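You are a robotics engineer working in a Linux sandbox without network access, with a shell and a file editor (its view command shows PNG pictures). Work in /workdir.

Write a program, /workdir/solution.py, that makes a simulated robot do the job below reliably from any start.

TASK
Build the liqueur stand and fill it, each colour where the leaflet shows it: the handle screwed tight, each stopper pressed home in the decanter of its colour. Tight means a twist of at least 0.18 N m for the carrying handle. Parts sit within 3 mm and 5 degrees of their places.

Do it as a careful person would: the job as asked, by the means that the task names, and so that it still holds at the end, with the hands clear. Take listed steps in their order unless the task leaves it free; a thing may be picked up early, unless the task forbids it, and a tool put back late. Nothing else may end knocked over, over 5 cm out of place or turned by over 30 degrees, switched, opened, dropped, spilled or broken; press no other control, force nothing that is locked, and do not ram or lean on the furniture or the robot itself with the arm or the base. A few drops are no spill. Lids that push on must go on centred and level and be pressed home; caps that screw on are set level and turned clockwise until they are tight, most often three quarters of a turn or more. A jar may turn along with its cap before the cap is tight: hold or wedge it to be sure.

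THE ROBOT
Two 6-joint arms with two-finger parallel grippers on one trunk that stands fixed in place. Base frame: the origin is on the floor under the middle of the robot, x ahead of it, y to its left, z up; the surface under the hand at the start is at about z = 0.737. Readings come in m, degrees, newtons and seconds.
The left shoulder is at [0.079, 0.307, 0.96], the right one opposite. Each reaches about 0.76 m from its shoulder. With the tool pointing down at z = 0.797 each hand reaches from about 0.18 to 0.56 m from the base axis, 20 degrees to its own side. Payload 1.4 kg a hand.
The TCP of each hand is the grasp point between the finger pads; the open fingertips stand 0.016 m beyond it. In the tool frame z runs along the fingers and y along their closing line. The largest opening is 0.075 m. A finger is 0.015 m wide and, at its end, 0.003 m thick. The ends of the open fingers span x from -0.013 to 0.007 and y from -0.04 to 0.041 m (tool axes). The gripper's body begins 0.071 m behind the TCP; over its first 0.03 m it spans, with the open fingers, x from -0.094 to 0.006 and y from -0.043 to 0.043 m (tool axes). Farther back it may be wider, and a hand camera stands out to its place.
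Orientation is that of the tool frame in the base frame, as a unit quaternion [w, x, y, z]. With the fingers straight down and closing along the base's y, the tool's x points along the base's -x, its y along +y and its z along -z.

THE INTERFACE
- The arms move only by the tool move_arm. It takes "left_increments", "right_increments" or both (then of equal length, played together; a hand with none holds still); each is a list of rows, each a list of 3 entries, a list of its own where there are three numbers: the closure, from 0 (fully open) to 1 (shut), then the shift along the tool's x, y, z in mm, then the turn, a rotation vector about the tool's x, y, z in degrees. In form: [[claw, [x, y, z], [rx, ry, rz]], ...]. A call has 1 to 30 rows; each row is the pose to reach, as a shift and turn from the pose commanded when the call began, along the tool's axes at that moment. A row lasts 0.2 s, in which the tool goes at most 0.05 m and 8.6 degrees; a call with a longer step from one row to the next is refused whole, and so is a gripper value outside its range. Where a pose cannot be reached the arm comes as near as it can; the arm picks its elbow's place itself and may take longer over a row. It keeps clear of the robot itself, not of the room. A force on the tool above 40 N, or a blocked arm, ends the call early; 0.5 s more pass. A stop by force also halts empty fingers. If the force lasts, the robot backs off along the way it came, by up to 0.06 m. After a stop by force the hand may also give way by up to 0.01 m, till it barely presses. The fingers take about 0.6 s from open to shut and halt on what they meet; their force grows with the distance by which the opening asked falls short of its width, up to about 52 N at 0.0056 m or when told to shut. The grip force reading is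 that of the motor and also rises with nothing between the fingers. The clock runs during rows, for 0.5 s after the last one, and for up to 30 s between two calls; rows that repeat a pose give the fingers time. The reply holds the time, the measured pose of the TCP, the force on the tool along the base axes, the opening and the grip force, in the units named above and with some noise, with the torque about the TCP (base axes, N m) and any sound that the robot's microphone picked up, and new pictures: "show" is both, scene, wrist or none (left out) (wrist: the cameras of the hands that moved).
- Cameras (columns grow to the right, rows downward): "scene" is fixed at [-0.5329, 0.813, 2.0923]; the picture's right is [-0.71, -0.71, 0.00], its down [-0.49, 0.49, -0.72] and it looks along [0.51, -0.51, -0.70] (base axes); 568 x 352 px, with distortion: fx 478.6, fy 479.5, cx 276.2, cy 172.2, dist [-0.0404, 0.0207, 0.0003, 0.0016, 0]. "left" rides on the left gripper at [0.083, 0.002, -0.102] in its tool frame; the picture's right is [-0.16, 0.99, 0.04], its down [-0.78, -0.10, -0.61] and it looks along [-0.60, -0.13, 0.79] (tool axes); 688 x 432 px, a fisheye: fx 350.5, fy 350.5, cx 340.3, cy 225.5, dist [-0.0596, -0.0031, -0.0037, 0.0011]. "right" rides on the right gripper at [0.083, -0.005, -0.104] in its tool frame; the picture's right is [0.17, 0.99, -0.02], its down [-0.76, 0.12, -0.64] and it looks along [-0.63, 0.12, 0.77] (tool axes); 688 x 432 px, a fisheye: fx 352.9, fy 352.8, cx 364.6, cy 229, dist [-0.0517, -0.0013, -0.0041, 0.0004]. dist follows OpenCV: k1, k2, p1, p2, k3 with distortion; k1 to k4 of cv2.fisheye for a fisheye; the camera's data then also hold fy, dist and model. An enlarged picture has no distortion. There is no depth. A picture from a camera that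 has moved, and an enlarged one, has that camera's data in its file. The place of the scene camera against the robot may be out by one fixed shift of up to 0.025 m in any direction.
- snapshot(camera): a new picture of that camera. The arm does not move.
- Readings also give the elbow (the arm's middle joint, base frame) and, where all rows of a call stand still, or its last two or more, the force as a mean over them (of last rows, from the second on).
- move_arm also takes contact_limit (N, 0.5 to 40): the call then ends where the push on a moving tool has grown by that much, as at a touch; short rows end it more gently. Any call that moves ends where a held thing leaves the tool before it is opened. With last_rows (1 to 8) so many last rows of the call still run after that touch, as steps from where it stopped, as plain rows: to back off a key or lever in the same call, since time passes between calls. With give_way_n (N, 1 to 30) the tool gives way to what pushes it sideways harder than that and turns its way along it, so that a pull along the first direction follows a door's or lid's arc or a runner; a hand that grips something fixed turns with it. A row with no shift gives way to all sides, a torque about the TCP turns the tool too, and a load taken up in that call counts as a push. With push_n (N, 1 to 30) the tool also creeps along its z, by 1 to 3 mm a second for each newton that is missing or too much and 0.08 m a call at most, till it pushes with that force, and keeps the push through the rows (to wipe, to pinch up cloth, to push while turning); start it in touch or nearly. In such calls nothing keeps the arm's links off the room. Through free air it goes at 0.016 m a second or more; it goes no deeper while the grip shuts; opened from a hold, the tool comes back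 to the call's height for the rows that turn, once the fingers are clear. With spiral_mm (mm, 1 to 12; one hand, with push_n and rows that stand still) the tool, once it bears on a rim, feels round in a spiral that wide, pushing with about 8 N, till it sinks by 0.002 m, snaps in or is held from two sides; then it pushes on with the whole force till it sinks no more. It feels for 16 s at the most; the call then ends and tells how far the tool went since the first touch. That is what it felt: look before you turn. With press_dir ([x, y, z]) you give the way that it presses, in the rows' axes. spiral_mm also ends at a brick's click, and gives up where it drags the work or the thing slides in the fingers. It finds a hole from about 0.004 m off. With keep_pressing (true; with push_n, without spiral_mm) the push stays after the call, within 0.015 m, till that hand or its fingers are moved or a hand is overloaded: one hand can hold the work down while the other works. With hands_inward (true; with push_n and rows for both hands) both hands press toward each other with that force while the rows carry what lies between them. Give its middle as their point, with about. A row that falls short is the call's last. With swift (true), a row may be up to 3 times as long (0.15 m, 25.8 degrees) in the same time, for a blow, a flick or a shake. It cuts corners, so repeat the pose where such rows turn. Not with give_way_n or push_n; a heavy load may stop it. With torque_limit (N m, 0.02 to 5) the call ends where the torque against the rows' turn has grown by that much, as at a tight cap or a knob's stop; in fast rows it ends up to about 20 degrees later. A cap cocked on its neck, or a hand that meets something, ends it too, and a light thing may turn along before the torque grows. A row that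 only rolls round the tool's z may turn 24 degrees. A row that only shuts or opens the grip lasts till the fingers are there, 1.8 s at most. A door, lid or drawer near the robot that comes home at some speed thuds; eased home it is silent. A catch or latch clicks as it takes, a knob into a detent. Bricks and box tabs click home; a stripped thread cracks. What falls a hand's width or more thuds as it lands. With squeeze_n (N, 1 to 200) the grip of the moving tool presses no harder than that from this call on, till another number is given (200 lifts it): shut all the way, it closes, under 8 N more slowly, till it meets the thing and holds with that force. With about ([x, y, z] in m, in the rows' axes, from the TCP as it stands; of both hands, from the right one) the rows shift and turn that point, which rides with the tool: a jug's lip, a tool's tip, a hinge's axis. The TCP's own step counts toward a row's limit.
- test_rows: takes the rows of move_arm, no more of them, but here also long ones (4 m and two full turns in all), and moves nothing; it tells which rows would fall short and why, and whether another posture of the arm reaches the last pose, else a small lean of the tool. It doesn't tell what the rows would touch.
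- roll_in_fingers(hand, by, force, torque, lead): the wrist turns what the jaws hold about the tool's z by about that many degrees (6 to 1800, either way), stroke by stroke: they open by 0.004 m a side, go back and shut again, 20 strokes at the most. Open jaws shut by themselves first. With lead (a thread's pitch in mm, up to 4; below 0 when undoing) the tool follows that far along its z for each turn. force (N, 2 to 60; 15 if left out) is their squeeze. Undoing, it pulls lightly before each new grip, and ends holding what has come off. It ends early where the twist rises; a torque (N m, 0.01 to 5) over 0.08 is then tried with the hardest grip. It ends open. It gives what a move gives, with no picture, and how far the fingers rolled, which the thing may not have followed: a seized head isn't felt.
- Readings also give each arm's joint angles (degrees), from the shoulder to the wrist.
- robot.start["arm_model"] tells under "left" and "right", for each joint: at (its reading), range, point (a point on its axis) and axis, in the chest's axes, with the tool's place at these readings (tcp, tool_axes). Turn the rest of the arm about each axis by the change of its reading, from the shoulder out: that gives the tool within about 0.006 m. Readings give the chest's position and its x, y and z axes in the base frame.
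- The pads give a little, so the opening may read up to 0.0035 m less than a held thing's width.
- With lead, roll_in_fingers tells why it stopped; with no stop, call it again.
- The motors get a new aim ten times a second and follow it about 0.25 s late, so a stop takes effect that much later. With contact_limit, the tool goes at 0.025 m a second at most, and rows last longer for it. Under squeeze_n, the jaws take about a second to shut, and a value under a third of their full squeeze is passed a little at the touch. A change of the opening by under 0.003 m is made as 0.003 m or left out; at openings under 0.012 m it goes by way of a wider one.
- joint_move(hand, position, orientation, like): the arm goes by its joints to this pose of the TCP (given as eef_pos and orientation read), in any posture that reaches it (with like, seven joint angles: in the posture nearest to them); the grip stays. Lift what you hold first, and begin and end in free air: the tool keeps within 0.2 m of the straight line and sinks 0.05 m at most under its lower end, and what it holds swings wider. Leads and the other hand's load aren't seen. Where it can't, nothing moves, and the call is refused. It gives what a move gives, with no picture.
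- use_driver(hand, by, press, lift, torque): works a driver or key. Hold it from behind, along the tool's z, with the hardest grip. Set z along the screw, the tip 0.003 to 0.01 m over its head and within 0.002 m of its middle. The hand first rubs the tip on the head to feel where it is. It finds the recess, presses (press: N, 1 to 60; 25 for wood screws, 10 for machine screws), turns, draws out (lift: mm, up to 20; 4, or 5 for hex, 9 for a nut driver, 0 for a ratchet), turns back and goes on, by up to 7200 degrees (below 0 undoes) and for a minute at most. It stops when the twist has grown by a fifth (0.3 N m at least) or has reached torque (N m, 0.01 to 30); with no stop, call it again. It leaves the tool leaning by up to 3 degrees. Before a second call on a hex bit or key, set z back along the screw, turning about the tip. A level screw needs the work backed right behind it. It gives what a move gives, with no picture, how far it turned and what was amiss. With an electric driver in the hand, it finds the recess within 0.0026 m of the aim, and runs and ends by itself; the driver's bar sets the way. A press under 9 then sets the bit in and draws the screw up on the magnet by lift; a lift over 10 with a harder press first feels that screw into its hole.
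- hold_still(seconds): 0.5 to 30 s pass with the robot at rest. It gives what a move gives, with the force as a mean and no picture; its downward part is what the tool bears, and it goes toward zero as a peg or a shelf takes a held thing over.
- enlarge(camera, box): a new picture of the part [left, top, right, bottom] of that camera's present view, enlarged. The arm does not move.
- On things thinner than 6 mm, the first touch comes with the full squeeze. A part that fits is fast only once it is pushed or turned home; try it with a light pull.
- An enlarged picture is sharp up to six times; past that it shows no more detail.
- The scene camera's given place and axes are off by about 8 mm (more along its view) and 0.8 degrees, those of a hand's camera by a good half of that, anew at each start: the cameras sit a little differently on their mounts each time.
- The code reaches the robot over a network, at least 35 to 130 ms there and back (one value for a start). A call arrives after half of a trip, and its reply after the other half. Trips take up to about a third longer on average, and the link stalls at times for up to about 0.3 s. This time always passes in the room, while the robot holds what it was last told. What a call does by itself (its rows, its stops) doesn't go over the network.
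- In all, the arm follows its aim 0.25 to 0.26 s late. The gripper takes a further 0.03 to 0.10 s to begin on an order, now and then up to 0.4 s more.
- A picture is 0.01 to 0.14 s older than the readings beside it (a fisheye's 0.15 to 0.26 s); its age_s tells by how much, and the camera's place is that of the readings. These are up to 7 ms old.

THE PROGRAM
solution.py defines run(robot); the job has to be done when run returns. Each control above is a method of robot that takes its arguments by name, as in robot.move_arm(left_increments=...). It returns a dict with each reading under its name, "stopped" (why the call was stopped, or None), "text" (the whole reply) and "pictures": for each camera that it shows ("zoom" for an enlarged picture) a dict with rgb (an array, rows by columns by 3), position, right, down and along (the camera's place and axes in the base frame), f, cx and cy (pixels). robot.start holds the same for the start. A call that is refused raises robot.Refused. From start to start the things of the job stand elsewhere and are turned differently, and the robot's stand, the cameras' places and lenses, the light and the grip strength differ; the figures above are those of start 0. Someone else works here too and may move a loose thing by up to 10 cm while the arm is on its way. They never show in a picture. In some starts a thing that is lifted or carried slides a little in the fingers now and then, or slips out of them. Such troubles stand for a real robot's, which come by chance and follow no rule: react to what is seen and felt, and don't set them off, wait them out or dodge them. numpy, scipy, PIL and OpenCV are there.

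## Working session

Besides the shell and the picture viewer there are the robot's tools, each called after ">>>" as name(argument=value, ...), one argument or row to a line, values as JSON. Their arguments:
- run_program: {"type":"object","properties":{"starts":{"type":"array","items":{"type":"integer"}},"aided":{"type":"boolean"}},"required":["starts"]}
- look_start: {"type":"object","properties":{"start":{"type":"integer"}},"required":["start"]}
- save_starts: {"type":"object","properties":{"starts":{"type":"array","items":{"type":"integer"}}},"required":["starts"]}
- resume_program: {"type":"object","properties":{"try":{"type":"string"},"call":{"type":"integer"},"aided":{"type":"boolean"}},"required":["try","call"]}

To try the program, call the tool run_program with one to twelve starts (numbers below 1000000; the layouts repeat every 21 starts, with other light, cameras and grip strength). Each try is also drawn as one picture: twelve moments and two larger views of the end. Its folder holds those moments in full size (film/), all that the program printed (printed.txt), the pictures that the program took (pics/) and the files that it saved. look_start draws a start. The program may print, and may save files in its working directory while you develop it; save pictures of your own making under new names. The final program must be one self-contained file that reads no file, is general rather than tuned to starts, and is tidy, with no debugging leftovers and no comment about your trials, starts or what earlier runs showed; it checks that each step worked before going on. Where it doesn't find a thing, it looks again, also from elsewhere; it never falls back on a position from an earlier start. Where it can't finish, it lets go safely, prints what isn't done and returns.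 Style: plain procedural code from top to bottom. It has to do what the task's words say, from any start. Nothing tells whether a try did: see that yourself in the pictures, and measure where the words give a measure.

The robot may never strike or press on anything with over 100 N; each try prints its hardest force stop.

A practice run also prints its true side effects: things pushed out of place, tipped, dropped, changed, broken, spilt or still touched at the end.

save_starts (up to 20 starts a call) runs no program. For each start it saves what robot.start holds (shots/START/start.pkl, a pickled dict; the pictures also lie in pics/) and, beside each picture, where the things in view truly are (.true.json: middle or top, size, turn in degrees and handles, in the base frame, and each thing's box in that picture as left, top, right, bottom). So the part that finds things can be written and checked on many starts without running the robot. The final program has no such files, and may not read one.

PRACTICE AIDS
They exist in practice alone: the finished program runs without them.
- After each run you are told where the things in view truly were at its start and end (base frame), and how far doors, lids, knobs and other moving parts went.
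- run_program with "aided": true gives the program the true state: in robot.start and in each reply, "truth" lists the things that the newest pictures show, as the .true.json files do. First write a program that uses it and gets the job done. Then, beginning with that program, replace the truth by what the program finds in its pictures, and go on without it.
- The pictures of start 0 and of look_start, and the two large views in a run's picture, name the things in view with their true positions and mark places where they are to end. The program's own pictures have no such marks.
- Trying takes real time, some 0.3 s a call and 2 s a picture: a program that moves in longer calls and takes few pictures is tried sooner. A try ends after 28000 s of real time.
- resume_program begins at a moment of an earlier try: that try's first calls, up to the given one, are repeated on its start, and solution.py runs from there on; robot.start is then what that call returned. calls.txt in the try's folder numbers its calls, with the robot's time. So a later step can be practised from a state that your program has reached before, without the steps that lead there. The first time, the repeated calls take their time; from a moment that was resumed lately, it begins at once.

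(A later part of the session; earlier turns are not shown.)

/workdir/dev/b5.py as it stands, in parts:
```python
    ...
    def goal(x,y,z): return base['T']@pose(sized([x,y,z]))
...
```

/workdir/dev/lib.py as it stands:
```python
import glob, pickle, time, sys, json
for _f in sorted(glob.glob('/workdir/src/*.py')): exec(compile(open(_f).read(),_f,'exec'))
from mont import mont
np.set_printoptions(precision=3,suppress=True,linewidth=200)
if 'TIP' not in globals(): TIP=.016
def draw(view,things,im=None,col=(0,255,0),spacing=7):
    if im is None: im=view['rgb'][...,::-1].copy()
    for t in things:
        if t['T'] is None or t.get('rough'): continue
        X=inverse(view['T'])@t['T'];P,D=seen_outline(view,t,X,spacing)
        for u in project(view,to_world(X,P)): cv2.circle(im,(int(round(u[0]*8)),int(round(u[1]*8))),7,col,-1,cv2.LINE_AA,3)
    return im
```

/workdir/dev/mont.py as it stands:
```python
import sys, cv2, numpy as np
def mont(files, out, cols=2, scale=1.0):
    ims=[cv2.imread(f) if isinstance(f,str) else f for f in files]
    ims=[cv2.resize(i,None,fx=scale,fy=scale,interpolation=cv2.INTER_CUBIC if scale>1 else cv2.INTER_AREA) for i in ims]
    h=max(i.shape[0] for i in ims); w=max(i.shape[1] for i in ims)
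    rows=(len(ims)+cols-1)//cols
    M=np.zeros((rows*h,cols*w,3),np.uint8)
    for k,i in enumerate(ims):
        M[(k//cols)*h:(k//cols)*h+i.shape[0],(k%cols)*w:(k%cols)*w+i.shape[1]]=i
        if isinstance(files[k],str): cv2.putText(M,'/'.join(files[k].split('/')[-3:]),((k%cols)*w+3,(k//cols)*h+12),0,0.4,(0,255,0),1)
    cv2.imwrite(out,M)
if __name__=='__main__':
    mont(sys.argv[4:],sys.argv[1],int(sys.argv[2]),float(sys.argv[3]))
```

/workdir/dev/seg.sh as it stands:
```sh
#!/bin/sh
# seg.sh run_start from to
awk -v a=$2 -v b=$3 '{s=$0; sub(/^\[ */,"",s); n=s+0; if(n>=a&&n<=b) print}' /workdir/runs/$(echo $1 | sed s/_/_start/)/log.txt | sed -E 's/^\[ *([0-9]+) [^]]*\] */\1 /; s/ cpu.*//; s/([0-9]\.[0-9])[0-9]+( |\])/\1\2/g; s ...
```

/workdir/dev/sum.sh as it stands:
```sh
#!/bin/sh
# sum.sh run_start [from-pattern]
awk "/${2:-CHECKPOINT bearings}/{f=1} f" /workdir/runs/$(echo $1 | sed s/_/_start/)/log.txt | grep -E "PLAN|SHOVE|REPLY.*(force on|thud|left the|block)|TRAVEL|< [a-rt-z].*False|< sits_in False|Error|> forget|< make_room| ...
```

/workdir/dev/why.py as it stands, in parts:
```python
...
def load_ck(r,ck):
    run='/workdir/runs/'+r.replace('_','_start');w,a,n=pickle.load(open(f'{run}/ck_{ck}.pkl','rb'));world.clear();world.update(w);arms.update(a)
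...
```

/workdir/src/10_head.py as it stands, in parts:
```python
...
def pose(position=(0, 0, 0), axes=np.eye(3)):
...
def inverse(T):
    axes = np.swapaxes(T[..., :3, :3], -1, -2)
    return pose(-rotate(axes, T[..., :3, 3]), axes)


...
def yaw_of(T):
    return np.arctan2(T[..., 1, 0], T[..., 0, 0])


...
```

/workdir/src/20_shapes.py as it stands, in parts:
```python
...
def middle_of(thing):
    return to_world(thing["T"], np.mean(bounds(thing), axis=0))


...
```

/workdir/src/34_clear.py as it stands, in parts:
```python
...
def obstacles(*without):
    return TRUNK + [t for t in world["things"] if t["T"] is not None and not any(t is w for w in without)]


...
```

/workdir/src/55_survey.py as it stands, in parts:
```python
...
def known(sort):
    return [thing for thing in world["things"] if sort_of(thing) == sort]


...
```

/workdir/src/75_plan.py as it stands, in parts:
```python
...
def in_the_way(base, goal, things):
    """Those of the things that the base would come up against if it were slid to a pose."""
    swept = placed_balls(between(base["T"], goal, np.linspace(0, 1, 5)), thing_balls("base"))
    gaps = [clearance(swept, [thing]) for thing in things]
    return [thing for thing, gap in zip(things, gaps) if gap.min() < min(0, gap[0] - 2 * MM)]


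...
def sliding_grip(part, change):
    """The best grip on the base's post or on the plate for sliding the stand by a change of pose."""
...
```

```bash
cd /workdir/dev; ./sum.sh 030_185 | head -20; cat why.py; ls ../runs/030_start185/ | head -50 | tr '\n' ' '; ./sum.sh 030_178 | head -12;  ./seg.sh 030_178 236 275 | cut -c1-140
```

```text
105 PLAN pillar 1.72 left direct [458.37 137 763] [ 0 -0 -0] to [713 116 743]
128 PLAN pillar 1.72 right direct [526.22 134 763] [ 0 0 -0] to [691 -75 743]
155 PLAN pillar 1.23 left direct [454.28 319 765] [ 0 0 -0] to [586 131 743]
180 PLAN pillar 1.24 right direct [484.47 4 766] [ 0 0 -0] to [563 -61 743]
238 > find_stand_again left
240 PLAN plate 0.98 left direct [688.93 284 759] [ 0 -0 -0] to [603 31 780]
292 > find_stand_again left
323 > find_stand_again right
326 PLAN handle 1.76 right direct [ 568.61 -392 755] [ 0 0 -0] to [601 29 788]
338 REPLY {} right joints allow a turn about the tool's z of: [100.0, -140.0] / stopped in row 1 (right hand): the held thing left
338 TRAVEL right False
338 < lead_in False
339 > forget handlebrass
342 PLAN handle 2.39 right direct [ 543.52 -374 756] [ 0 0 -1. ] to [601 29 788]
487 PLAN glass 1.33 right direct [445.18 80 784] [ 0 0 -0] to [545 20 754]
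513 PLAN glass 1.22 right direct [456.14 -94 785] [ 0 0 -0] to [555 -32 754]
537 PLAN glass 1.26 left direct [ 401.03 -182 785] [ 0 -0 -0] to [536 75 755]
561 PLAN glass inf None direct None to [648.7 37.1 755]
561 < make_room dict
561 < bring None
# why.py run ck kind colour : why can a thing not be picked?
from lib import *
def load_ck(r,ck):
    run='/workdir/runs/'+r.replace('_','_start');w,a,n=pickle.load(open(f'{run}/ck_{ck}.pkl','rb'));world.clear();world.update(w);arms.update(a)
def why(thing,T,rise=HOVER):
    G=grips_of(thing['kind'],True)
    for hand in SIDE:
        tools=(T@spins_of(thing['kind'])@G['T'][:,None]).reshape(-1,4,4);op=np.repeat(G['opening'],len(tools)//len(G['T']))
        low=over_table(placed_balls(tools,hand_balls(hand,op)));q=joints_for(hand,tools);lw=leeway(q);lw2=leeway(joints_for(hand,shifted(tools,UP*rise)))
        a=low>.0005;b=a&(lw>DEG);c=b&(lw2>0)
        print(hand,'table ok',a.sum(),'reach',b.sum(),'best leeway',np.degrees(lw[a].max()).round(1) if a.any() else None,'rise',c.sum(),np.degrees(np.minimum(lw,lw2)[a].max()).round(1),end=' ')
        if c.any():
            B=arm_balls(hand,q[c],op[c],False);ok=np.ones(c.sum(),bool)
            for t in obstacles(thing)+[dict(thing,T=T,self=1)]:
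                g=np.min([clearance(B+[0,0,u,0],[t],.014) for u in np.linspace(0,rise,3)],0)*(5 if 'self' in t else 1)
                if (g<MM).any(): print(f"[{t['kind']}{'*' if 'self' in t else ''} {(g<MM).sum()}]",end=' ')
                ok&=g>MM
            print('free',ok.sum(),end='')
        print(' cost',rate_grips(hand,thing,T,G,rise)[0].min())
if __name__=='__main__':
    load_ck(*sys.argv[1:3])
    for t in known(sys.argv[3]):
        print(t['kind'],t['colour'],middle_of(t),t['T'][:3,2]);why(t,t['T'])
calls.txt ck_105.pkl ck_128.pkl ck_155.pkl ck_180.pkl ck_240.pkl ck_326.pkl ck_342.pkl ck_487.pkl ck_513.pkl ck_537.pkl ck_562.pkl film film.png fits.pkl log.txt pics printed.txt solution.py truth.pkl 91 PLAN pillar 1.4 left direct [577.6 325 770] [ 0 -0 -0] to [620 -45 747]
160 PLAN pillar 1.35 right direct [540.97 44 771] [ 0 -0 -0] to [ 618 -259 749]
188 PLAN pillar 1.01 left direct [537.06 229 772] [ 0 0 -0] to [482 -42 745]
213 PLAN pillar 0.96 right direct [396.92 103 772] [ 0 0 -0] to [ 478 -257 749]
235 PLAN plate 6.38 left direct [658.8 154 764 ] [ 0 -0 -0] to [ 548 -152 788]
253 > find_stand_again left
262 > find_stand_again left
271 > find_stand_again left
274 < lead_in False
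282 < lead_in False
289 < lead_in False
296 < lead_in False
237 > scan left [0.6 0.1 0.7] 0.16
238 < scan None
239 measure plate 0.61/346 d [0.0 1.6 -0.9] [-0.1 -0.0 57.3] foot [681.9 119.9 22.7]
240 glide l [-0.1 1.6 -3.0] miss [0.2 -0.7 1.7] [0.0 0.1 0.1] F [-1. -0.2 0.8] [0.0 0.0 0.0] w 52.2 
241 glide l [-0.1 0.7 -37.7] miss [0.7 0.0 2.2] [0.1 0.0 -0.0] F [-1.6 1.2 1.6] [0.0 0.0 0.] w 52.2 
242 measure plate 0.60/376 d [-1.3 -0.3 0.7] [-0.0 -0.0 57.3] foot [680.6 119.6 23.5]
243 glide l [-1.9 -0.3 -5.5] miss [0.4 -0.0 0.5] [0.1 0.0 0.0] F [-4.5 -0.3 0.7] [0.0 0.0 0.0] w 52.2 
245 glide l [-0.1 -0.0 40.] miss [-2.9 1.4 -4.5] [0.2 0.7 0.1] F [7. -0.5 -2.5] [-0.0 0.0 -0.0] w 37.6 
246 in_hand plate 0.15/318 d [-0.1 0.1 1.5] [0.4 -0.0 57.2] foot [677.4 121.2 60.0]
246 in_hand plate 0.17/310 d [0.3 -0.4 2.3] [-0.8 3.4 57.1] foot [678.1 120.3 63.8]
246 in_hand plate 0.20/348 d [-0.3 0.3 -5.6] [4.3 -8.2 56.5] foot [676.5 122.9 46.4]
246 in_hand plate 0.20/323 d [-3.3 8.5 2.7] [-2.8 7.6 56.7] foot [674.5 129.1 67.9]
246 in_hand plate 0.19/336 d [2.1 -3.9 4.0] [6.5 -14.7 54.9] foot [678.2 120.5 51.3]
246 in_hand plate 0.19/305 d [-1.8 4.3 1.8] [-6.0 14.1 55.2] foot [675.9 125.2 72.1]
246 in_hand plate 0.17/372 d [-1.1 2.9 4.7] [11.0 -23.3 51.1] foot [673.3 130.7 45.5]
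246 in_hand plate 0.22/292 d [2.0 -1.3 -7.0] [-8.9 21.2 52.4] foot [679.2 120.8 70.5]
246 < pick True
246 > lead_in left dict
250 in_hand plate 0.19/315 d [0.1 -0.2 1.4] [-0.3 -0.0 57.2] foot [546.5 -151.6 96.1]
250 in_hand plate 0.21/318 d [-0.4 0.5 1.4] [-0.3 -0.0 57.2] foot [545.9 -150.9 96.1]
250 in_hand plate 0.21/309 d [0.4 -1.1 3.4] [-2.5 2.9 57.1] foot [547.1 -152.8 101.1]
250 in_hand plate 0.27/285 d [3.7 -1.7 0.8] [6.4 -6.5 56.5] foot [549. -152.0 89.1]
250 in_hand plate 0.21/295 d [-4.4 2.7 6.7] [-6.0 6.5 56.6] foot [542.2 -149.1 108.1]
250 in_hand plate 0.20/277 d [3.2 -2.7 9.5] [10.8 -11.7 55.0] foot [547.2 -151.6 92.9]
250 in_hand plate 0.29/294 d [-0.4 0.6 -1.1] [-11.5 11.8 54.8] foot [546.0 -151.0 105.4]
250 in_hand plate 0.18/329 d [-1.8 1.2 7.2] [17.5 -18.4 51.3] foot [539.5 -144.9 84.2]
250 in_hand plate 0.20/290 d [4.8 -3.8 -8.3] [-16.7 16.9 52.0] foot [550.2 -154.3 105.4]
251 stand base 0.33/189 d [1.8 -0.2 0.1] [-0.0 0. 57.3] foot [550.0 -152.4 0.7]
251 stand base 0.31/190 d [1.4 4.0 0.8] [0.1 0.1 57.3] foot [549.5 -148.2 1.4]
251 stand base 0.33/189 d [1.8 -0.2 0.1] [-0.0 0. 57.3] foot [550.0 -152.4 0.7]
252 stand base 0.33/189 d [1.8 -0.2 0.1] [-0.0 0.0 57.3] foot [550.0 -152.4 0.6]
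252 stand base 0.33/189 d [1.8 -0.2 0.1] [-0.0 -0.0 57.3] foot [549.9 -152.3 0.7]
252 stand base 0.33/189 d [1.8 -0.3 0.1] [-0.0 0.0 57.3] foot [550.0 -152.5 0.6]
253 glide l [0. 0. -2.8] miss [-0.5 0.6 1.5] [-0. -0.1 0.0] F [3.5 -3.7 0.9] [0.1 0.1 -0.0] w 37.4 
253 > find_stand_again left
256 find_stand_again base 0.25/198 d [42.7 65.9 -3.1] [0.3 -0.1 57.2] foot [590.6 -86.1 -2.5]
256 find_stand_again base 0.24/199 d [41.6 67.4 -0.1] [-0.6 -1.9 57.2] foot [590.1 -83.6 0.4]
256 find_stand_again base 0.32/196 d [44.4 65.6 -5.5] [-1.9 0.3 57.2] foot [593.7 -86.7 -4.9]
256 find_stand_again base 0.23/188 d [38.1 66.8 -0.0] [1.3 0.8 57.2] foot [585.4 -85.8 0.5]
256 find_stand_again base 0.23/177 d [39.2 66.5 -2.4] [0.7 1.0 57.2] foot [586.8 -86.2 -1.9]
256 find_stand_again base 0.24/178 d [40.8 66.6 -1.2] [-0.9 0.3 57.2] foot [589.4 -85.7 -0.7]
256 find_stand_again base 0.27/178 d [39.9 66.8 -0.7] [-0.7 0.7 57.2] foot [588.5 -85.8 -0.1]
256 find_stand_again base 0.25/190 d [41.6 66.1 0.7] [-1.3 0.7 57.2] foot [590.5 -86.4 1.2]
256 find_stand_again base 0.27/202 d [40.8 66.4 -0.7] [-0.9 0.9 57.2] foot [589.5 -86.3 -0.2]
256 find_stand_again base 0.25/212 d [40.4 66.7 0.0] [-0.7 0.5 57.2] foot [589.0 -85.7 0.6]
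256 find_stand_again base 0.22/213 d [40.7 66.4 -1.5] [-0.2 0.5 57.2] foot [589.0 -86.0 -0.9]
256 find_stand_again base 0.25/213 d [40.6 66.5 -0.6] [-1.1 1.1 57.2] foot [589.5 -86.3 -0.0]
256 find_stand_again base 0.23/197 d [39.6 67.0 0.9] [-0.1 -0.2 57.3] foot [587.9 -85.0 1.5]
256 find_stand_again base 0.24/197 d [40.2 66.7 -0.7] [0.2 0.0 57.3] foot [588.1 -85.4 -0.1]
256 find_stand_again base 0.20/194 d [40.7 66.4 -1.1] [-0.1 0.4 57.2] foot [588.9 -85.9 -0.5]
256 find_stand_again base 0.15/153 d [31.0 -7.3 -1.7] [0.9 -0.1 57.2] foot [578.5 -159.3 -1.1]
256 find_stand_again base 0.24/159 d [40.2 66.6 -0.1] [-0.8 0.9 57.2] foot [588.9 -86.0 0.4]
256 < find_stand_again None
259 in_hand plate 0.17/202 d [-0.0 0.0 1.2] [0.2 -0.5 57.2] foot [544.7 -150.1 94.3]
259 in_hand plate 0.16/271 d [-2.6 2.8 7.0] [0.9 -0.6 57.2] foot [542.1 -147.3 100.1]
259 in_hand plate 0.24/305 d [1.4 -2.0 3.5] [-2.0 2.6 57.2] foot [546.5 -152.4 99.5]
259 in_hand plate 0.22/346 d [-5.2 4.7 -0.7] [5.9 -6.6 56.5] foot [538.3 -144.2 85.9]
259 in_hand plate 0.22/294 d [-2.8 2.4 6.5] [-5.5 6.3 56.6] foot [542.3 -148.1 106.2]
259 in_hand plate 0.18/280 d [2.6 -2.6 9.0] [11.1 -12.2 54.8] foot [544.9 -150.1 90.9]
259 in_hand plate 0.28/294 d [-1.8 2.1 -1.3] [-10.8 11.2 55.1] foot [543.2 -148.2 103.6]
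259 in_hand plate 0.19/261 d [1.6 -1.7 -3.0] [17.4 -18.4 51.3] foot [541.2 -146.5 72.3]
259 in_hand plate 0.16/283 d [-2.5 2. -6.4] [-16.7 17.4 51.9] foot [541.5 -147.2 105.7]
260 stand base 0.37/188 d [1.5 -0.6 0.5] [0.0 0.0 57.3] foot [549.6 -152.8 1.1]
260 stand base 0.33/188 d [1.0 3.9 1.5] [0.1 0.1 57.3] foot [549.1 -148.3 2.0]
260 stand base 0.37/188 d [1.5 -0.6 0.5] [0.0 0.0 57.3] foot [549.6 -152.8 1.1]
261 stand base 0.37/188 d [1.5 -0.5 0.6] [0.0 0.0 57.3] foot [549.6 -152.7 1.1]
261 stand base 0.33/189 d [1.4 0.5 0.7] [0.0 0.0 57.3] foot [549.5 -151.7 1.3]
261 stand base 0.29/206 d [1.9 -4.1 -0.1] [-0.0 -0.0 57.3] foot [550.0 -156.2 0.4]
262 glide l [-0.0 -0.0 -1.6] miss [-1.8 1.2 0.3] [0.3 0.4 0.0] F [-2.2 1.7 -1.4] [0. 0.0 0.0] w 37.2 
262 > find_stand_again left
265 find_stand_again base 0.21/148 d [-74.5 -52.6 1.2] [0.8 0.0 57.2] foot [473.0 -204.9 1.8]
265 find_stand_again base 0.20/163 d [-74.3 -51.0 2.1] [1.0 0.4 57.2] foot [473.0 -203.5 2.7]
265 find_stand_again base 0.19/198 d [-70.0 -76.6 1.1] [0.1 0.4 57.2] foot [477.9 -229.1 1.6]
265 find_stand_again base 0.21/207 d [-69.5 -72.1 0.4] [0.5 0.2 57.2] foot [478.2 -224.4 0.9]
265 find_stand_again base 0.23/210 d [-74.6 -53.2 2.7] [2.1 -0.9 57.2] foot [472.1 -204.8 3.3]
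265 find_stand_again base 0.24/208 d [-74.4 -55.6 2.1] [1.5 0.4 57.2] foot [472.7 -208.0 2.7]
265 find_stand_again base 0.19/211 d [-75.7 -50.9 0.3] [1.6 -0.7 57.2] foot [471.4 -202.6 0.9]
265 find_stand_again base 0.19/209 d [-74.1 -50.7 -0.5] [-0.1 0.5 57.2] foot [474.0 -203.2 0.0]
265 find_stand_again base 0.16/213 d [2.4 34.5 -0.2] [0.5 -0.8 57.2] foot [550.2 -117.1 0.3]
265 find_stand_again base 0.20/189 d [-74.7 -53.4 5.0] [2.5 -0.1 57.2] foot [471.8 -205.4 5.6]
265 find_stand_again base 0.17/192 d [-74.3 -53.7 3.6] [0.9 0.6 57.2] foot [473.1 -206.3 4.2]
265 find_stand_again base 0.17/189 d [-73.9 -57.3 1.5] [0.5 0.3 57.2] foot [473.8 -209.7 2.1]
265 find_stand_again base 0.18/169 d [-74.1 -50.9 0.8] [0.3 0.3 57.2] foot [473.8 -203.3 1.4]
265 find_stand_again base 0.26/159 d [-75.1 -46.2 0.4] [0.6 -0.1 57.2] foot [472.6 -198.3 1.0]
265 find_stand_again base 0.18/159 d [-74.2 -49.8 -0.9] [0.1 -0.0 57.3] foot [473.8 -201.9 -0.3]
265 find_stand_again base 0.19/152 d [-74.2 -50.0 -0.4] [0.0 0.4 57.2] foot [473.8 -202.5 0.1]
265 find_stand_again base 0.23/150 d [-74.2 -46.1 0.1] [-0.4 0.6 57.2] foot [474.1 -198.7 0.6]
265 < find_stand_again None
268 in_hand plate 0.20/316 d [0. -0.0 1.2] [-0.5 -0.5 57.2] foot [546.5 -153.5 95.4]
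268 in_hand plate 0.19/270 d [-0.9 0.6 6.8] [0.1 -0.9 57.2] foot [545.5 -152.8 101.0]
268 in_hand plate 0.23/307 d [-2.2 1.1 3.4] [-2.7 2.7 57.1] foot [544.5 -152.6 100.5]
268 in_hand plate 0.24/289 d [-2.1 1.7 1.2] [6.7 -6.2 56.5] foot [543.2 -150.6 88.9]
268 in_hand plate 0.23/290 d [-0.7 1.2 6.0] [-5.8 6.2 56.6] foot [546.1 -152.6 106.9]
268 in_hand plate 0.22/282 d [0.8 -0.7 8.8] [11.2 -11.1 55.0] foot [544.8 -151.7 91.7]
268 in_hand plate 0.28/299 d [-0.1 -0.3 -1.3] [-11.8 11.2 54.9] foot [546.5 -154.0 104.6]
268 in_hand plate 0.16/331 d [-3.2 2.3 7.2] [17.3 -18.1 51.5] foot [538.2 -145.8 83.7]
268 in_hand plate 0.21/287 d [-5.1 3.9 -6.2] [-16.7 17.4 51.9] foot [540.5 -148.7 106.9]
269 stand base 0.34/189 d [0.8 -1.2 0.1] [-0.0 0.0 57.3] foot [548.9 -153.4 0.7]
269 stand base 0.31/189 d [0.4 2.9 0.8] [0.1 0.1 57.3] foot [548.5 -149.2 1.3]
269 stand base 0.33/189 d [0.8 -1.3 0.1] [-0.0 0.0 57.3] foot [548.9 -153.5 0.7]
270 stand base 0.31/210 d [0.9 -5.8 -0.2] [-0.0 -0.1 57.3] foot [549.1 -157.9 0.2]
270 stand base 0.31/189 d [0.4 2.9 0.8] [0.1 0.1 57.3] foot [548.5 -149.3 1.4]
270 stand base 0.33/189 d [0.8 -1.4 0.1] [-0.0 0.0 57.3] foot [548.9 -153.5 0.7]
271 glide l [0. 0. -2.4] miss [-0.5 -0.7 2.5] [-0.0 0.0 -0.0] F [-2. 3.6 1.5] [0.0 0.0 -0.0] w 37.2 
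271 > find_stand_again left
274 find_stand_again base 0.17/211 d [131.1 -24.9 1.3] [-2.4 -2.3 57.2] foot [680.7 -175.7 1.9]
274 find_stand_again base 0.18/198 d [134.3 -31.6 -0.8] [0.3 0.9 57.2] foot [682.3 -184.3 -0.2]
274 find_stand_again base 0.17/191 d [-43.7 53.1 -1.1] [-0.4 -1.1 57.2] foot [504.6 -98.3 -0.5]
274 find_stand_again base 0.18/181 d [-45.1 54.3 1.3] [0.1 0.4 57.2] foot [502.8 -98.1 1.8]
274 find_stand_again base 0.19/179 d [-29.5 -32.5 0.2] [-0.3 0.4 57.2] foot [518.7 -185.0 0.8]
274 find_stand_again base 0.16/156 d [-41.7 50.4 -1.1] [0.2 0.1 57.2] foot [506.2 -101.8 -0.5]
274 find_stand_again base 0.14/192 d [106.8 -60.2 0.1] [0.0 -0.2 57.3] foot [654.9 -212.2 0.7]
274 find_stand_again base 0.16/191 d [105. -58.2 0.2] [0.0 0.3 57.2] foot [653.1 -210.6 0.8]
274 find_stand_again base 0.16/166 d [-43.7 52.8 -0.9] [-0.2 -0.0 57.3] foot [504.5 -99.3 -0.3]
274 find_stand_again base 0.16/195 d [93.3 44.5 -1.6] [1.3 0.5 57.2] foot [640.6 -107.9 -1.0]
274 find_stand_again base 0.18/195 d [98.0 38.8 -3.7] [0.9 1.7 57.2] foot [645.6 -114.3 -3.1]
274 find_stand_again base 0.14/172 d [107.8 -59.8 -0.4] [0.1 -0.3 57.2] foot [655.8 -211.8 0.1]
274 find_stand_again base 0.16/174 d [109.0 -61.8 -2.8] [1.1 -0.2 57.2] foot [656.5 -213.9 -2.2]
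274 find_stand_again base 0.17/175 d [102.3 -54.6 -0.5] [0.3 0.3 57.2] foot [650.3 -207.0 0.0]
274 find_stand_again base 0.15/175 d [107.0 -60.8 -2.3] [1.4 0.9 57.2] foot [654.3 -213.5 -1.7]
274 find_stand_again base 0.14/154 d [84.3 -34.1 -1.0] [0.8 0.3 57.2] foot [631.9 -186.5 -0.5]
274 find_stand_again base 0.15/213 d [89.2 -51.2 0.4] [-0.3 -0.1 57.2] foot [637.6 -203.3 1.0]
274 < find_stand_again None
274 < lead_in False
274 > set_aside left
274 > lead_in left dict
```

```bash
cd /workdir/dev; python3 show.py a 4 0.5 '030_178:n in (239,242,246,250,251,256,279,280)'; ./seg.sh 030_178 88 158 | grep -v -E "in_hand|glide|stand base" | cut -c1-130 | uniq | head -30;  ./seg.sh 030_178 232 236 | cut -c1-160
```

```text
6
88 < scan None
89 > scan right [0.7 -0.6 0.7] 0.25
91 < scan None
91 < take_stock True
91 > find_front base
91 < find_front True
91 have base None [549.0 -152.1 771.5] up 0
91 have decanter pink [398.4 -194.4 798.1] up 0.77
91 have decanter blue [644.9 -467.6 798.4] up 0.67
91 have glass pink [571.8 -347.4 766.2] up 0.78
91 have glass blue [698.6 -227.2 766.2] up 0.8
91 have glass pink [590.4 -408.9 765.9] up 0.83
91 have stopper blue [368.5 -66.5 749.9] lying 0.78
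91 have plate wood [681.9 118.3 763.2] up 0.93
91 have rack wood [449.4 176.1 751.8] up 0.97
91 have stopper pink [526.4 142.7 751.3] lying 0.71
91 have pillar brass [582.8 323.7 761.8] up 0.77
91 have pillar brass [398.3 105.1 761.8] up 0.74
91 have pillar brass [545.7 44.3 761.6] up 0.78
91 have pillar brass [540.0 229.8 761.8] up 0.78
91 have rest None [681.9 118.3 748.5] up 0
91 have glass blue [378.9 -462.6 765.9] up 0.98
91 have glass pink [399.9 -330.8 765.9] up 0.83
91 have handle brass [561.4 -500.0 752.6] lying 0.62
91 have leaflet None [888.8 -178.7 884.4] up 0
91 have glass blue [663.6 -594.8 766.5] up 0.81
91 {(-58, 56): 'pink', (0, 56): 'pink', (58, 56): 'pink', (-58, -56): 'blue', (0, -56): 'blue', (58, -56): 'blue', (-55, 0): 'pink
91 CHECKPOINT bearings 91
91 > handy_pose base
91 < handy_pose [519.9 -127.6 736.9]
232 glide r [-0.8 0.0 -5.8] miss [0.6 -0.4 1.7] [0.1 0.0 -0.0] F [2.1 0.9 4.4] [-0.0 0.0 0.] w 15.2 
232 < sink True
232 < lead_in True
234 glide r [-0.0 0.1 40.] miss [-0.0 0. -1.3] [-0.0 -0. 0.0] F [0.4 -0.7 -1.3] [0.0 -0.0 0.0] w 28.2 
234 > sits_in right pillarbrass dict
235 sits_in pillar 0.70/324 d [0.8 0.3 0.2] [-0.0 0.1 57.3] foot [477.6 -258.2 11.5]
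235 sits_in pillar 0.70/325 d [0.3 0.7 0.5] [-0.0 0.1 57.3] foot [477.5 -258.2 11.5]
235 < sits_in True
235 < bring pillarbrass
235 > bring plate dict
235 > take_stock (plate)
235 < take_stock True
235 PLAN plate 6.3 left direct [658.8 154.9 764.8] [0.3 -0.7 -0.6] to [548.1 -152.1 788.8]
235 CHECKPOINT move plate 235
235 MOVE plate 6.3 left base [658.8 154.9 764.8] [0.3 -0.7 -0.6] [0.9 0.4 -0.] grip [-26.0 -34.6 4.1] 52
235 > pick dict
```

View /workdir/v/a.png

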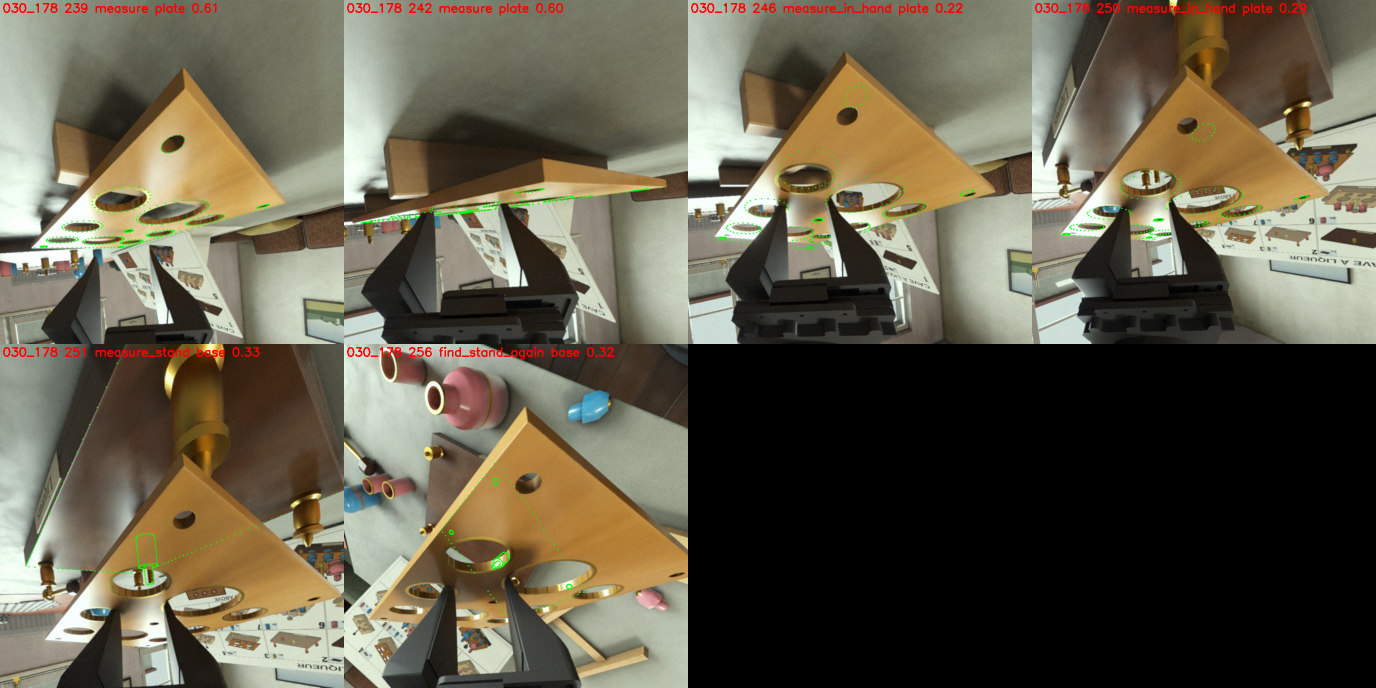

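```bash
cd /workdir/src; cat 60_grips.py
```

```text
# ---------------------------------------------------------------- choosing grips

# Where turned parts are gripped: the height and how much wider the fingers open, in mm, and how much less that is liked.
GRIP_PLACES = {"pillar": [(27, 13, 0), (27, 7, 1), (33, 9, 1.2)],
               "glass": [(48, 13, 0), (48, 6, 1), (52, 8, 1), (30, 8, 1.5)],
               "decanter": [(103, 13, 0), (108, 7, 1), (60, 10, 1.5)],
               "post": [(40, 13, 0)],
               "stopper": [(23, 13, 0), (23, 6, 1), (7, 8, 1.5)],
               "handle": [(104, 13, 0), (70, 34, 0.3), (108, 6, 1), (70, 10, 1), (45, 10, 1)]}
# How far toward the fingertips the part's axis may lie, in mm, and how much less that is liked.
BITES = [(3, 0), (8, 0.25), (11, 0.7), (13, 1.5)]
HOVER = 0.04
LEAD_IN = 0.022


def width_at(kind, height):
    heights, radii = sized(PROFILE[kind]).T
    return 2 * np.interp(height, heights, radii)


def plate_webs():
    """The strips between the plate's four inner holes that the fingers can span: where they touch."""
    holes = [(np.array([x, y], float), r) for x, y, r in HOLES["plate"] if r > 10 and x * y == 0]
    return [(a + unit(b - a) * r, b + unit(a - b) * s, min(r, s) < 20)
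            for (a, r), (b, s) in itertools.permutations(holes, 2) if length(a - b) - r - s < 60]


def grips_of(kind, awkward=False):
    """The grips on a kind of thing: the tool's pose in its frame, its width there, the opening, a cost."""
    grips = []
    if kind == "plate":
        for (a, b, narrow), tilt in itertools.product(plate_webs(), np.arange(0, 61, 4) * DEG):
            slope = 1 / (np.sin(tilt) + np.cos(tilt))
            inside = MM * np.array([7 - 10 * slope, 0, 26 - 10 * (slope + 1 / np.cos(tilt))])
            axes = about(2, np.arctan2(*(b - a) * [-1, 1])) @ about(1, np.pi - tilt)
            width = sized(length(b - a)) + (3 + 1.5 * narrow) * MM
            grips.append((pose(sized([*(a + b) / 2, 2.5]), axes) @ pose(-inside), width, min(width + 0.011, WIDEST),
                          4 * narrow + abs(tilt - 20 * DEG)))
    else:
        places = [place for place in GRIP_PLACES[kind] if awkward or place[2] < 1]
        for (height, spare, cost), (bite, more), tilt in itertools.product(places, BITES, np.arange(-135, 136, 7.5) * DEG):
            width = width_at(kind, sized(height))
            grips.append((pose(sized([0, 0, height]), about(1, np.pi - tilt)) @ pose((0, 0, -bite * MM)), width,
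                          width + spare * MM, cost + more))
    return dict(zip(("T", "width", "opening", "cost"), map(np.array, zip(*grips))))


def slanting_grips(thing, count=20000):
    """Chance grips that meet a lying thing at a slant and can be reached; it swings into line as the fingers shut."""
    kind, chance = thing["kind"], world["chance"]
    height, spare, cost = np.array(GRIP_PLACES[kind])[chance.integers(len(GRIP_PLACES[kind]), size=count)].T
    slant, pinch = chance.uniform(-35, 35, count) * DEG, chance.uniform((-5, -2, 5), (6, 2, 14), (count, 3)) * MM
    axes = about(2, chance.uniform(0, 2 * np.pi, count)) @ about(0, slant) @ about(1, chance.uniform(0, 2 * np.pi, count))
    width = width_at(kind, sized(height))
    grips = {"T": pose(np.outer(sized(height + chance.uniform(-6, 6, count)), UP), axes) @ pose(-pinch), "width": width,
             "opening": np.minimum(width + spare * MM + 0.012 * np.abs(slant), WIDEST),
             "cost": 1 + cost + 3 * slant ** 2 + (length(pinch) / 0.013) ** 4}
    grips = some_grips(grips, axes[:, :, 2] @ thing["T"][2, :3] < -0.3)
    cost = np.min([rate_tools(hand, thing["T"] @ grips["T"], grips["opening"], thing, thing["T"], HOVER) for hand in SIDE], axis=0)
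    return some_grips(grips, np.argsort(cost + grips["cost"])[:min(np.isfinite(cost).sum(), 40)])


def any_grips(thing):
    """The grips that will do for just moving a thing elsewhere."""
    sets = [grips_of(thing["kind"], awkward=True)]
    while not upright(thing) and len(sets) < 80 and sum(len(grips["T"]) for grips in sets[1:]) < 40:
        sets.append(slanting_grips(thing))
    return {key: np.concatenate([grips[key] for grips in sets]) for key in sets[0]}


def some_grips(grips, which):
    return {key: values[which] for key, values in grips.items()}


def plain_grips(kind):
    """The usual grips on an upright thing: from above or from the side, with the camera below."""
    grips = grips_of(kind)
    return some_grips(grips, (grips["T"][:, 0, 2] > -0.3) & (grips["T"][:, 2, 2] < 0.1))


def spins_of(kind):
    """The turns about its own axis that leave a thing as it is."""
    return pose(axes=about(2, np.arange(0, 360, 180 if kind == "plate" else 10) * DEG))


def way_out(tool):
    """The steepest way along which open fingers leave a thing without sweeping through it."""
    return unit(UP - tool[..., :3, 1] * tool[..., 2:3, 1])


def backed_off(tool, distance):
    return shifted(tool, way_out(tool) * distance)


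def rate_tools(hand, tools, openings, thing, T, rise):
    """What it costs to have the tool at these poses round a thing at T, and to rise from there.

    Once the thing is held, the margins that its move was planned with may be used up.
    Poses like those in which something has failed cost more.
    """
    held = "in hand" in thing
    least_gap, least_angle = (-2 * MM, 0.0) if held else (MM, DEG)
    cost, q = np.full(len(tools), np.inf), joints_for(hand, tools)
    index = np.flatnonzero((leeway(q) > least_angle) & (tools[:, 2, 3] - 0.1 * tools[:, 2, 2] > world["table"] + 0.02))
    spare = np.minimum(leeway(q[index]), leeway(joints_for(hand, backed_off(tools[index], rise))) + least_angle)
    balls = arm_balls(hand, q[index], openings[index], loaded=False)
    gap = np.where(spare > least_angle, np.minimum(over_table(balls) * (1 if held else 3), 0.014), -1.0)
    # The plate's rest is open in the middle, where the plate is gripped.
    others, itself = obstacles(thing, *known("rest") * (thing["kind"] == "plate")), [] if held else [dict(thing, T=T)]
    for share in (0, 0.2, 0.5, 1):
        alive = gap > least_gap
        raised = balls[alive] + share * rise * way_out(tools[index[alive]])[:, None] @ np.eye(3, 4)
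        gap[alive] = np.minimum.reduce([gap[alive], clearance(raised, others, 0.014), 5 * clearance(raised, itself, 0.003)])
    ease = np.maximum([gap / MM, spare / DEG], -2)
    risk = (1.5 * np.exp(-ease / 6) + 4 * np.exp(-ease / 1.5)).sum(0)
    cost[index] = np.where(gap > least_gap, risk, np.inf)
    for apart in (tools - tool for tried, tool in world["failures"] if tried == hand):
        cost += 1.5 * np.exp(-(length(apart[:, :2, 3]) / 0.04) ** 2 - (apart[:, :3, :3] ** 2).sum((1, 2)))
    return cost + 0.6 * (1 + tools[:, 2, 2]) + 4 * tools[:, 2, 1] ** 2


def rate_grips(hand, thing, T, grips, rise=HOVER):
    """For each grip on a thing at pose T: the cost and the tool's pose at the best turn about its axis."""
    tools = T @ spins_of(thing["kind"]) @ grips["T"][:, None]
    openings = np.repeat(grips["opening"], tools.shape[1])
    cost = rate_tools(hand, tools.reshape(-1, 4, 4), openings, thing, T, rise).reshape(tools.shape[:2])
    return cost.min(1), tools[np.arange(len(tools)), cost.argmin(1)]
```

```bash
cd /workdir/dev; ./seg.sh 030_178 91 160 | grep -v -E "have|in_hand|glide|stand base" | cut -c1-110 | uniq | head -50; cat > /tmp/a.py <<'E'
from why import *
import lib
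load_ck('030_178','235')
base=known('base')[0];goal=base['goal']
print(base['T'][:3,3],goal[:3,3],np.degrees(yaw_of(base['T'])),np.degrees(yaw_of(goal)))
end=pose(goal[:3,3],base['T'][:3,:3])
print([ (t['kind'],middle_of(t)) for t in in_the_way(base,end,[t for t in obstacles() if not t.get('mounted')])])
print([ (t['kind'],middle_of(t)) for t in in_the_way(base,goal,[t for t in obstacles() if not t.get('mounted')])])
m=sliding_grip(base,end@inverse(base['T']));print(m['cost'])
E
cp /tmp/a.py t1.py; OMP_NUM_THREADS=1 python3 t1.py
```

```text
91 < scan None
91 < take_stock True
91 > find_front base
91 < find_front True
91 {(-58, 56): 'pink', (0, 56): 'pink', (58, 56): 'pink', (-58, -56): 'blue', (0, -56): 'blue', (58, -56): 'bl
91 CHECKPOINT bearings 91
91 > handy_pose base
91 < handy_pose [519.9 -127.6 736.9]
91 > fetch_early base [519.9 -127.6 736.9]
91 > take_stock ()
91 < take_stock True
91 < fetch_early None
91 > bring pillar dict (dict,dict,dict)
91 > take_stock (pillar)
91 < take_stock True
91 PLAN pillar 1.4 left direct [577.6 325.7 770.6] [0.6 -0.2 -0.7] to [620.6 -45.9 747.5]
91 CHECKPOINT move pillar 91
91 MOVE pillar 1.4 left base [577.6 325.7 770.6] [0.6 -0.2 -0.7] [0.3 0.9 0.] grip [-5.6 0. 33.6] 29
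91 > pick dict
93 > scan left [0.5 0.3 0.7] 0.16
95 measure pillar 0.65/149 d [0.0 -0.5 0.4] [-0.0 0.1 57.3] foot [545.8 43.7 0.3]
95 < scan None
96 measure pillar 0.82/391 d [-0.8 -0.0 0.6] [-0.0 -0.0 57.3] foot [582.1 323.7 0.7]
99 measure pillar 0.84/526 d [-0.0 -0.8 -0.2] [-0.1 -0.2 57.3] foot [582.0 323.0 0.4]
103 < pick True
103 > lead_in left dict
115 > sink left [615.7 -42.4 780.5] dict 4
124 < sink False
136 > sink left [612.2 -38.2 785.2] dict 8
154 < sink True
154 < lead_in True
156 > sits_in left pillarbrass dict
157 sits_in pillar 0.86/294 d [5.2 -1.8 -3.0] [-0.1 0.1 57.3] foot [620.9 -45.9 13.3]
157 sits_in pillar 0.86/295 d [0.7 -0.6 -5.9] [-0.2 0.1 57.3] foot [620.9 -45.9 13.3]
160 sits_in pillar 0.75/253 d [0.7 -0.6 -1.0] [0.0 0.0 57.3] foot [620.9 -46.8 12.0]
160 sits_in pillar 0.75/251 d [0.1 -0.9 -1.2] [0.0 0.0 57.3] foot [620.8 -46.7 12.1]
160 < sits_in True
160 < bring pillarbrass
160 > bring pillar dict (dict,dict)
160 > take_stock (pillar)
160 < take_stock True
160 PLAN pillar 1.3 right direct [540.9 44.3 771.5] [0.6 -0.0 -0.7] to [618.3 -259.9 749.9]
160 CHECKPOINT move pillar 160
160 MOVE pillar 1.3 right base [540.9 44.3 771.5] [0.6 -0.0 -0.7] [0.1 0.9 -0.] grip [-4.8 0. 34.3] 29
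160 > pick dict
[ 0.548 -0.152  0.737] [ 0.52  -0.128  0.737] -90.46471557354984 -74.57203084062773
[('decanter', array([ 0.398, -0.194,  0.798]))]
[]
0.34664193180532166
```

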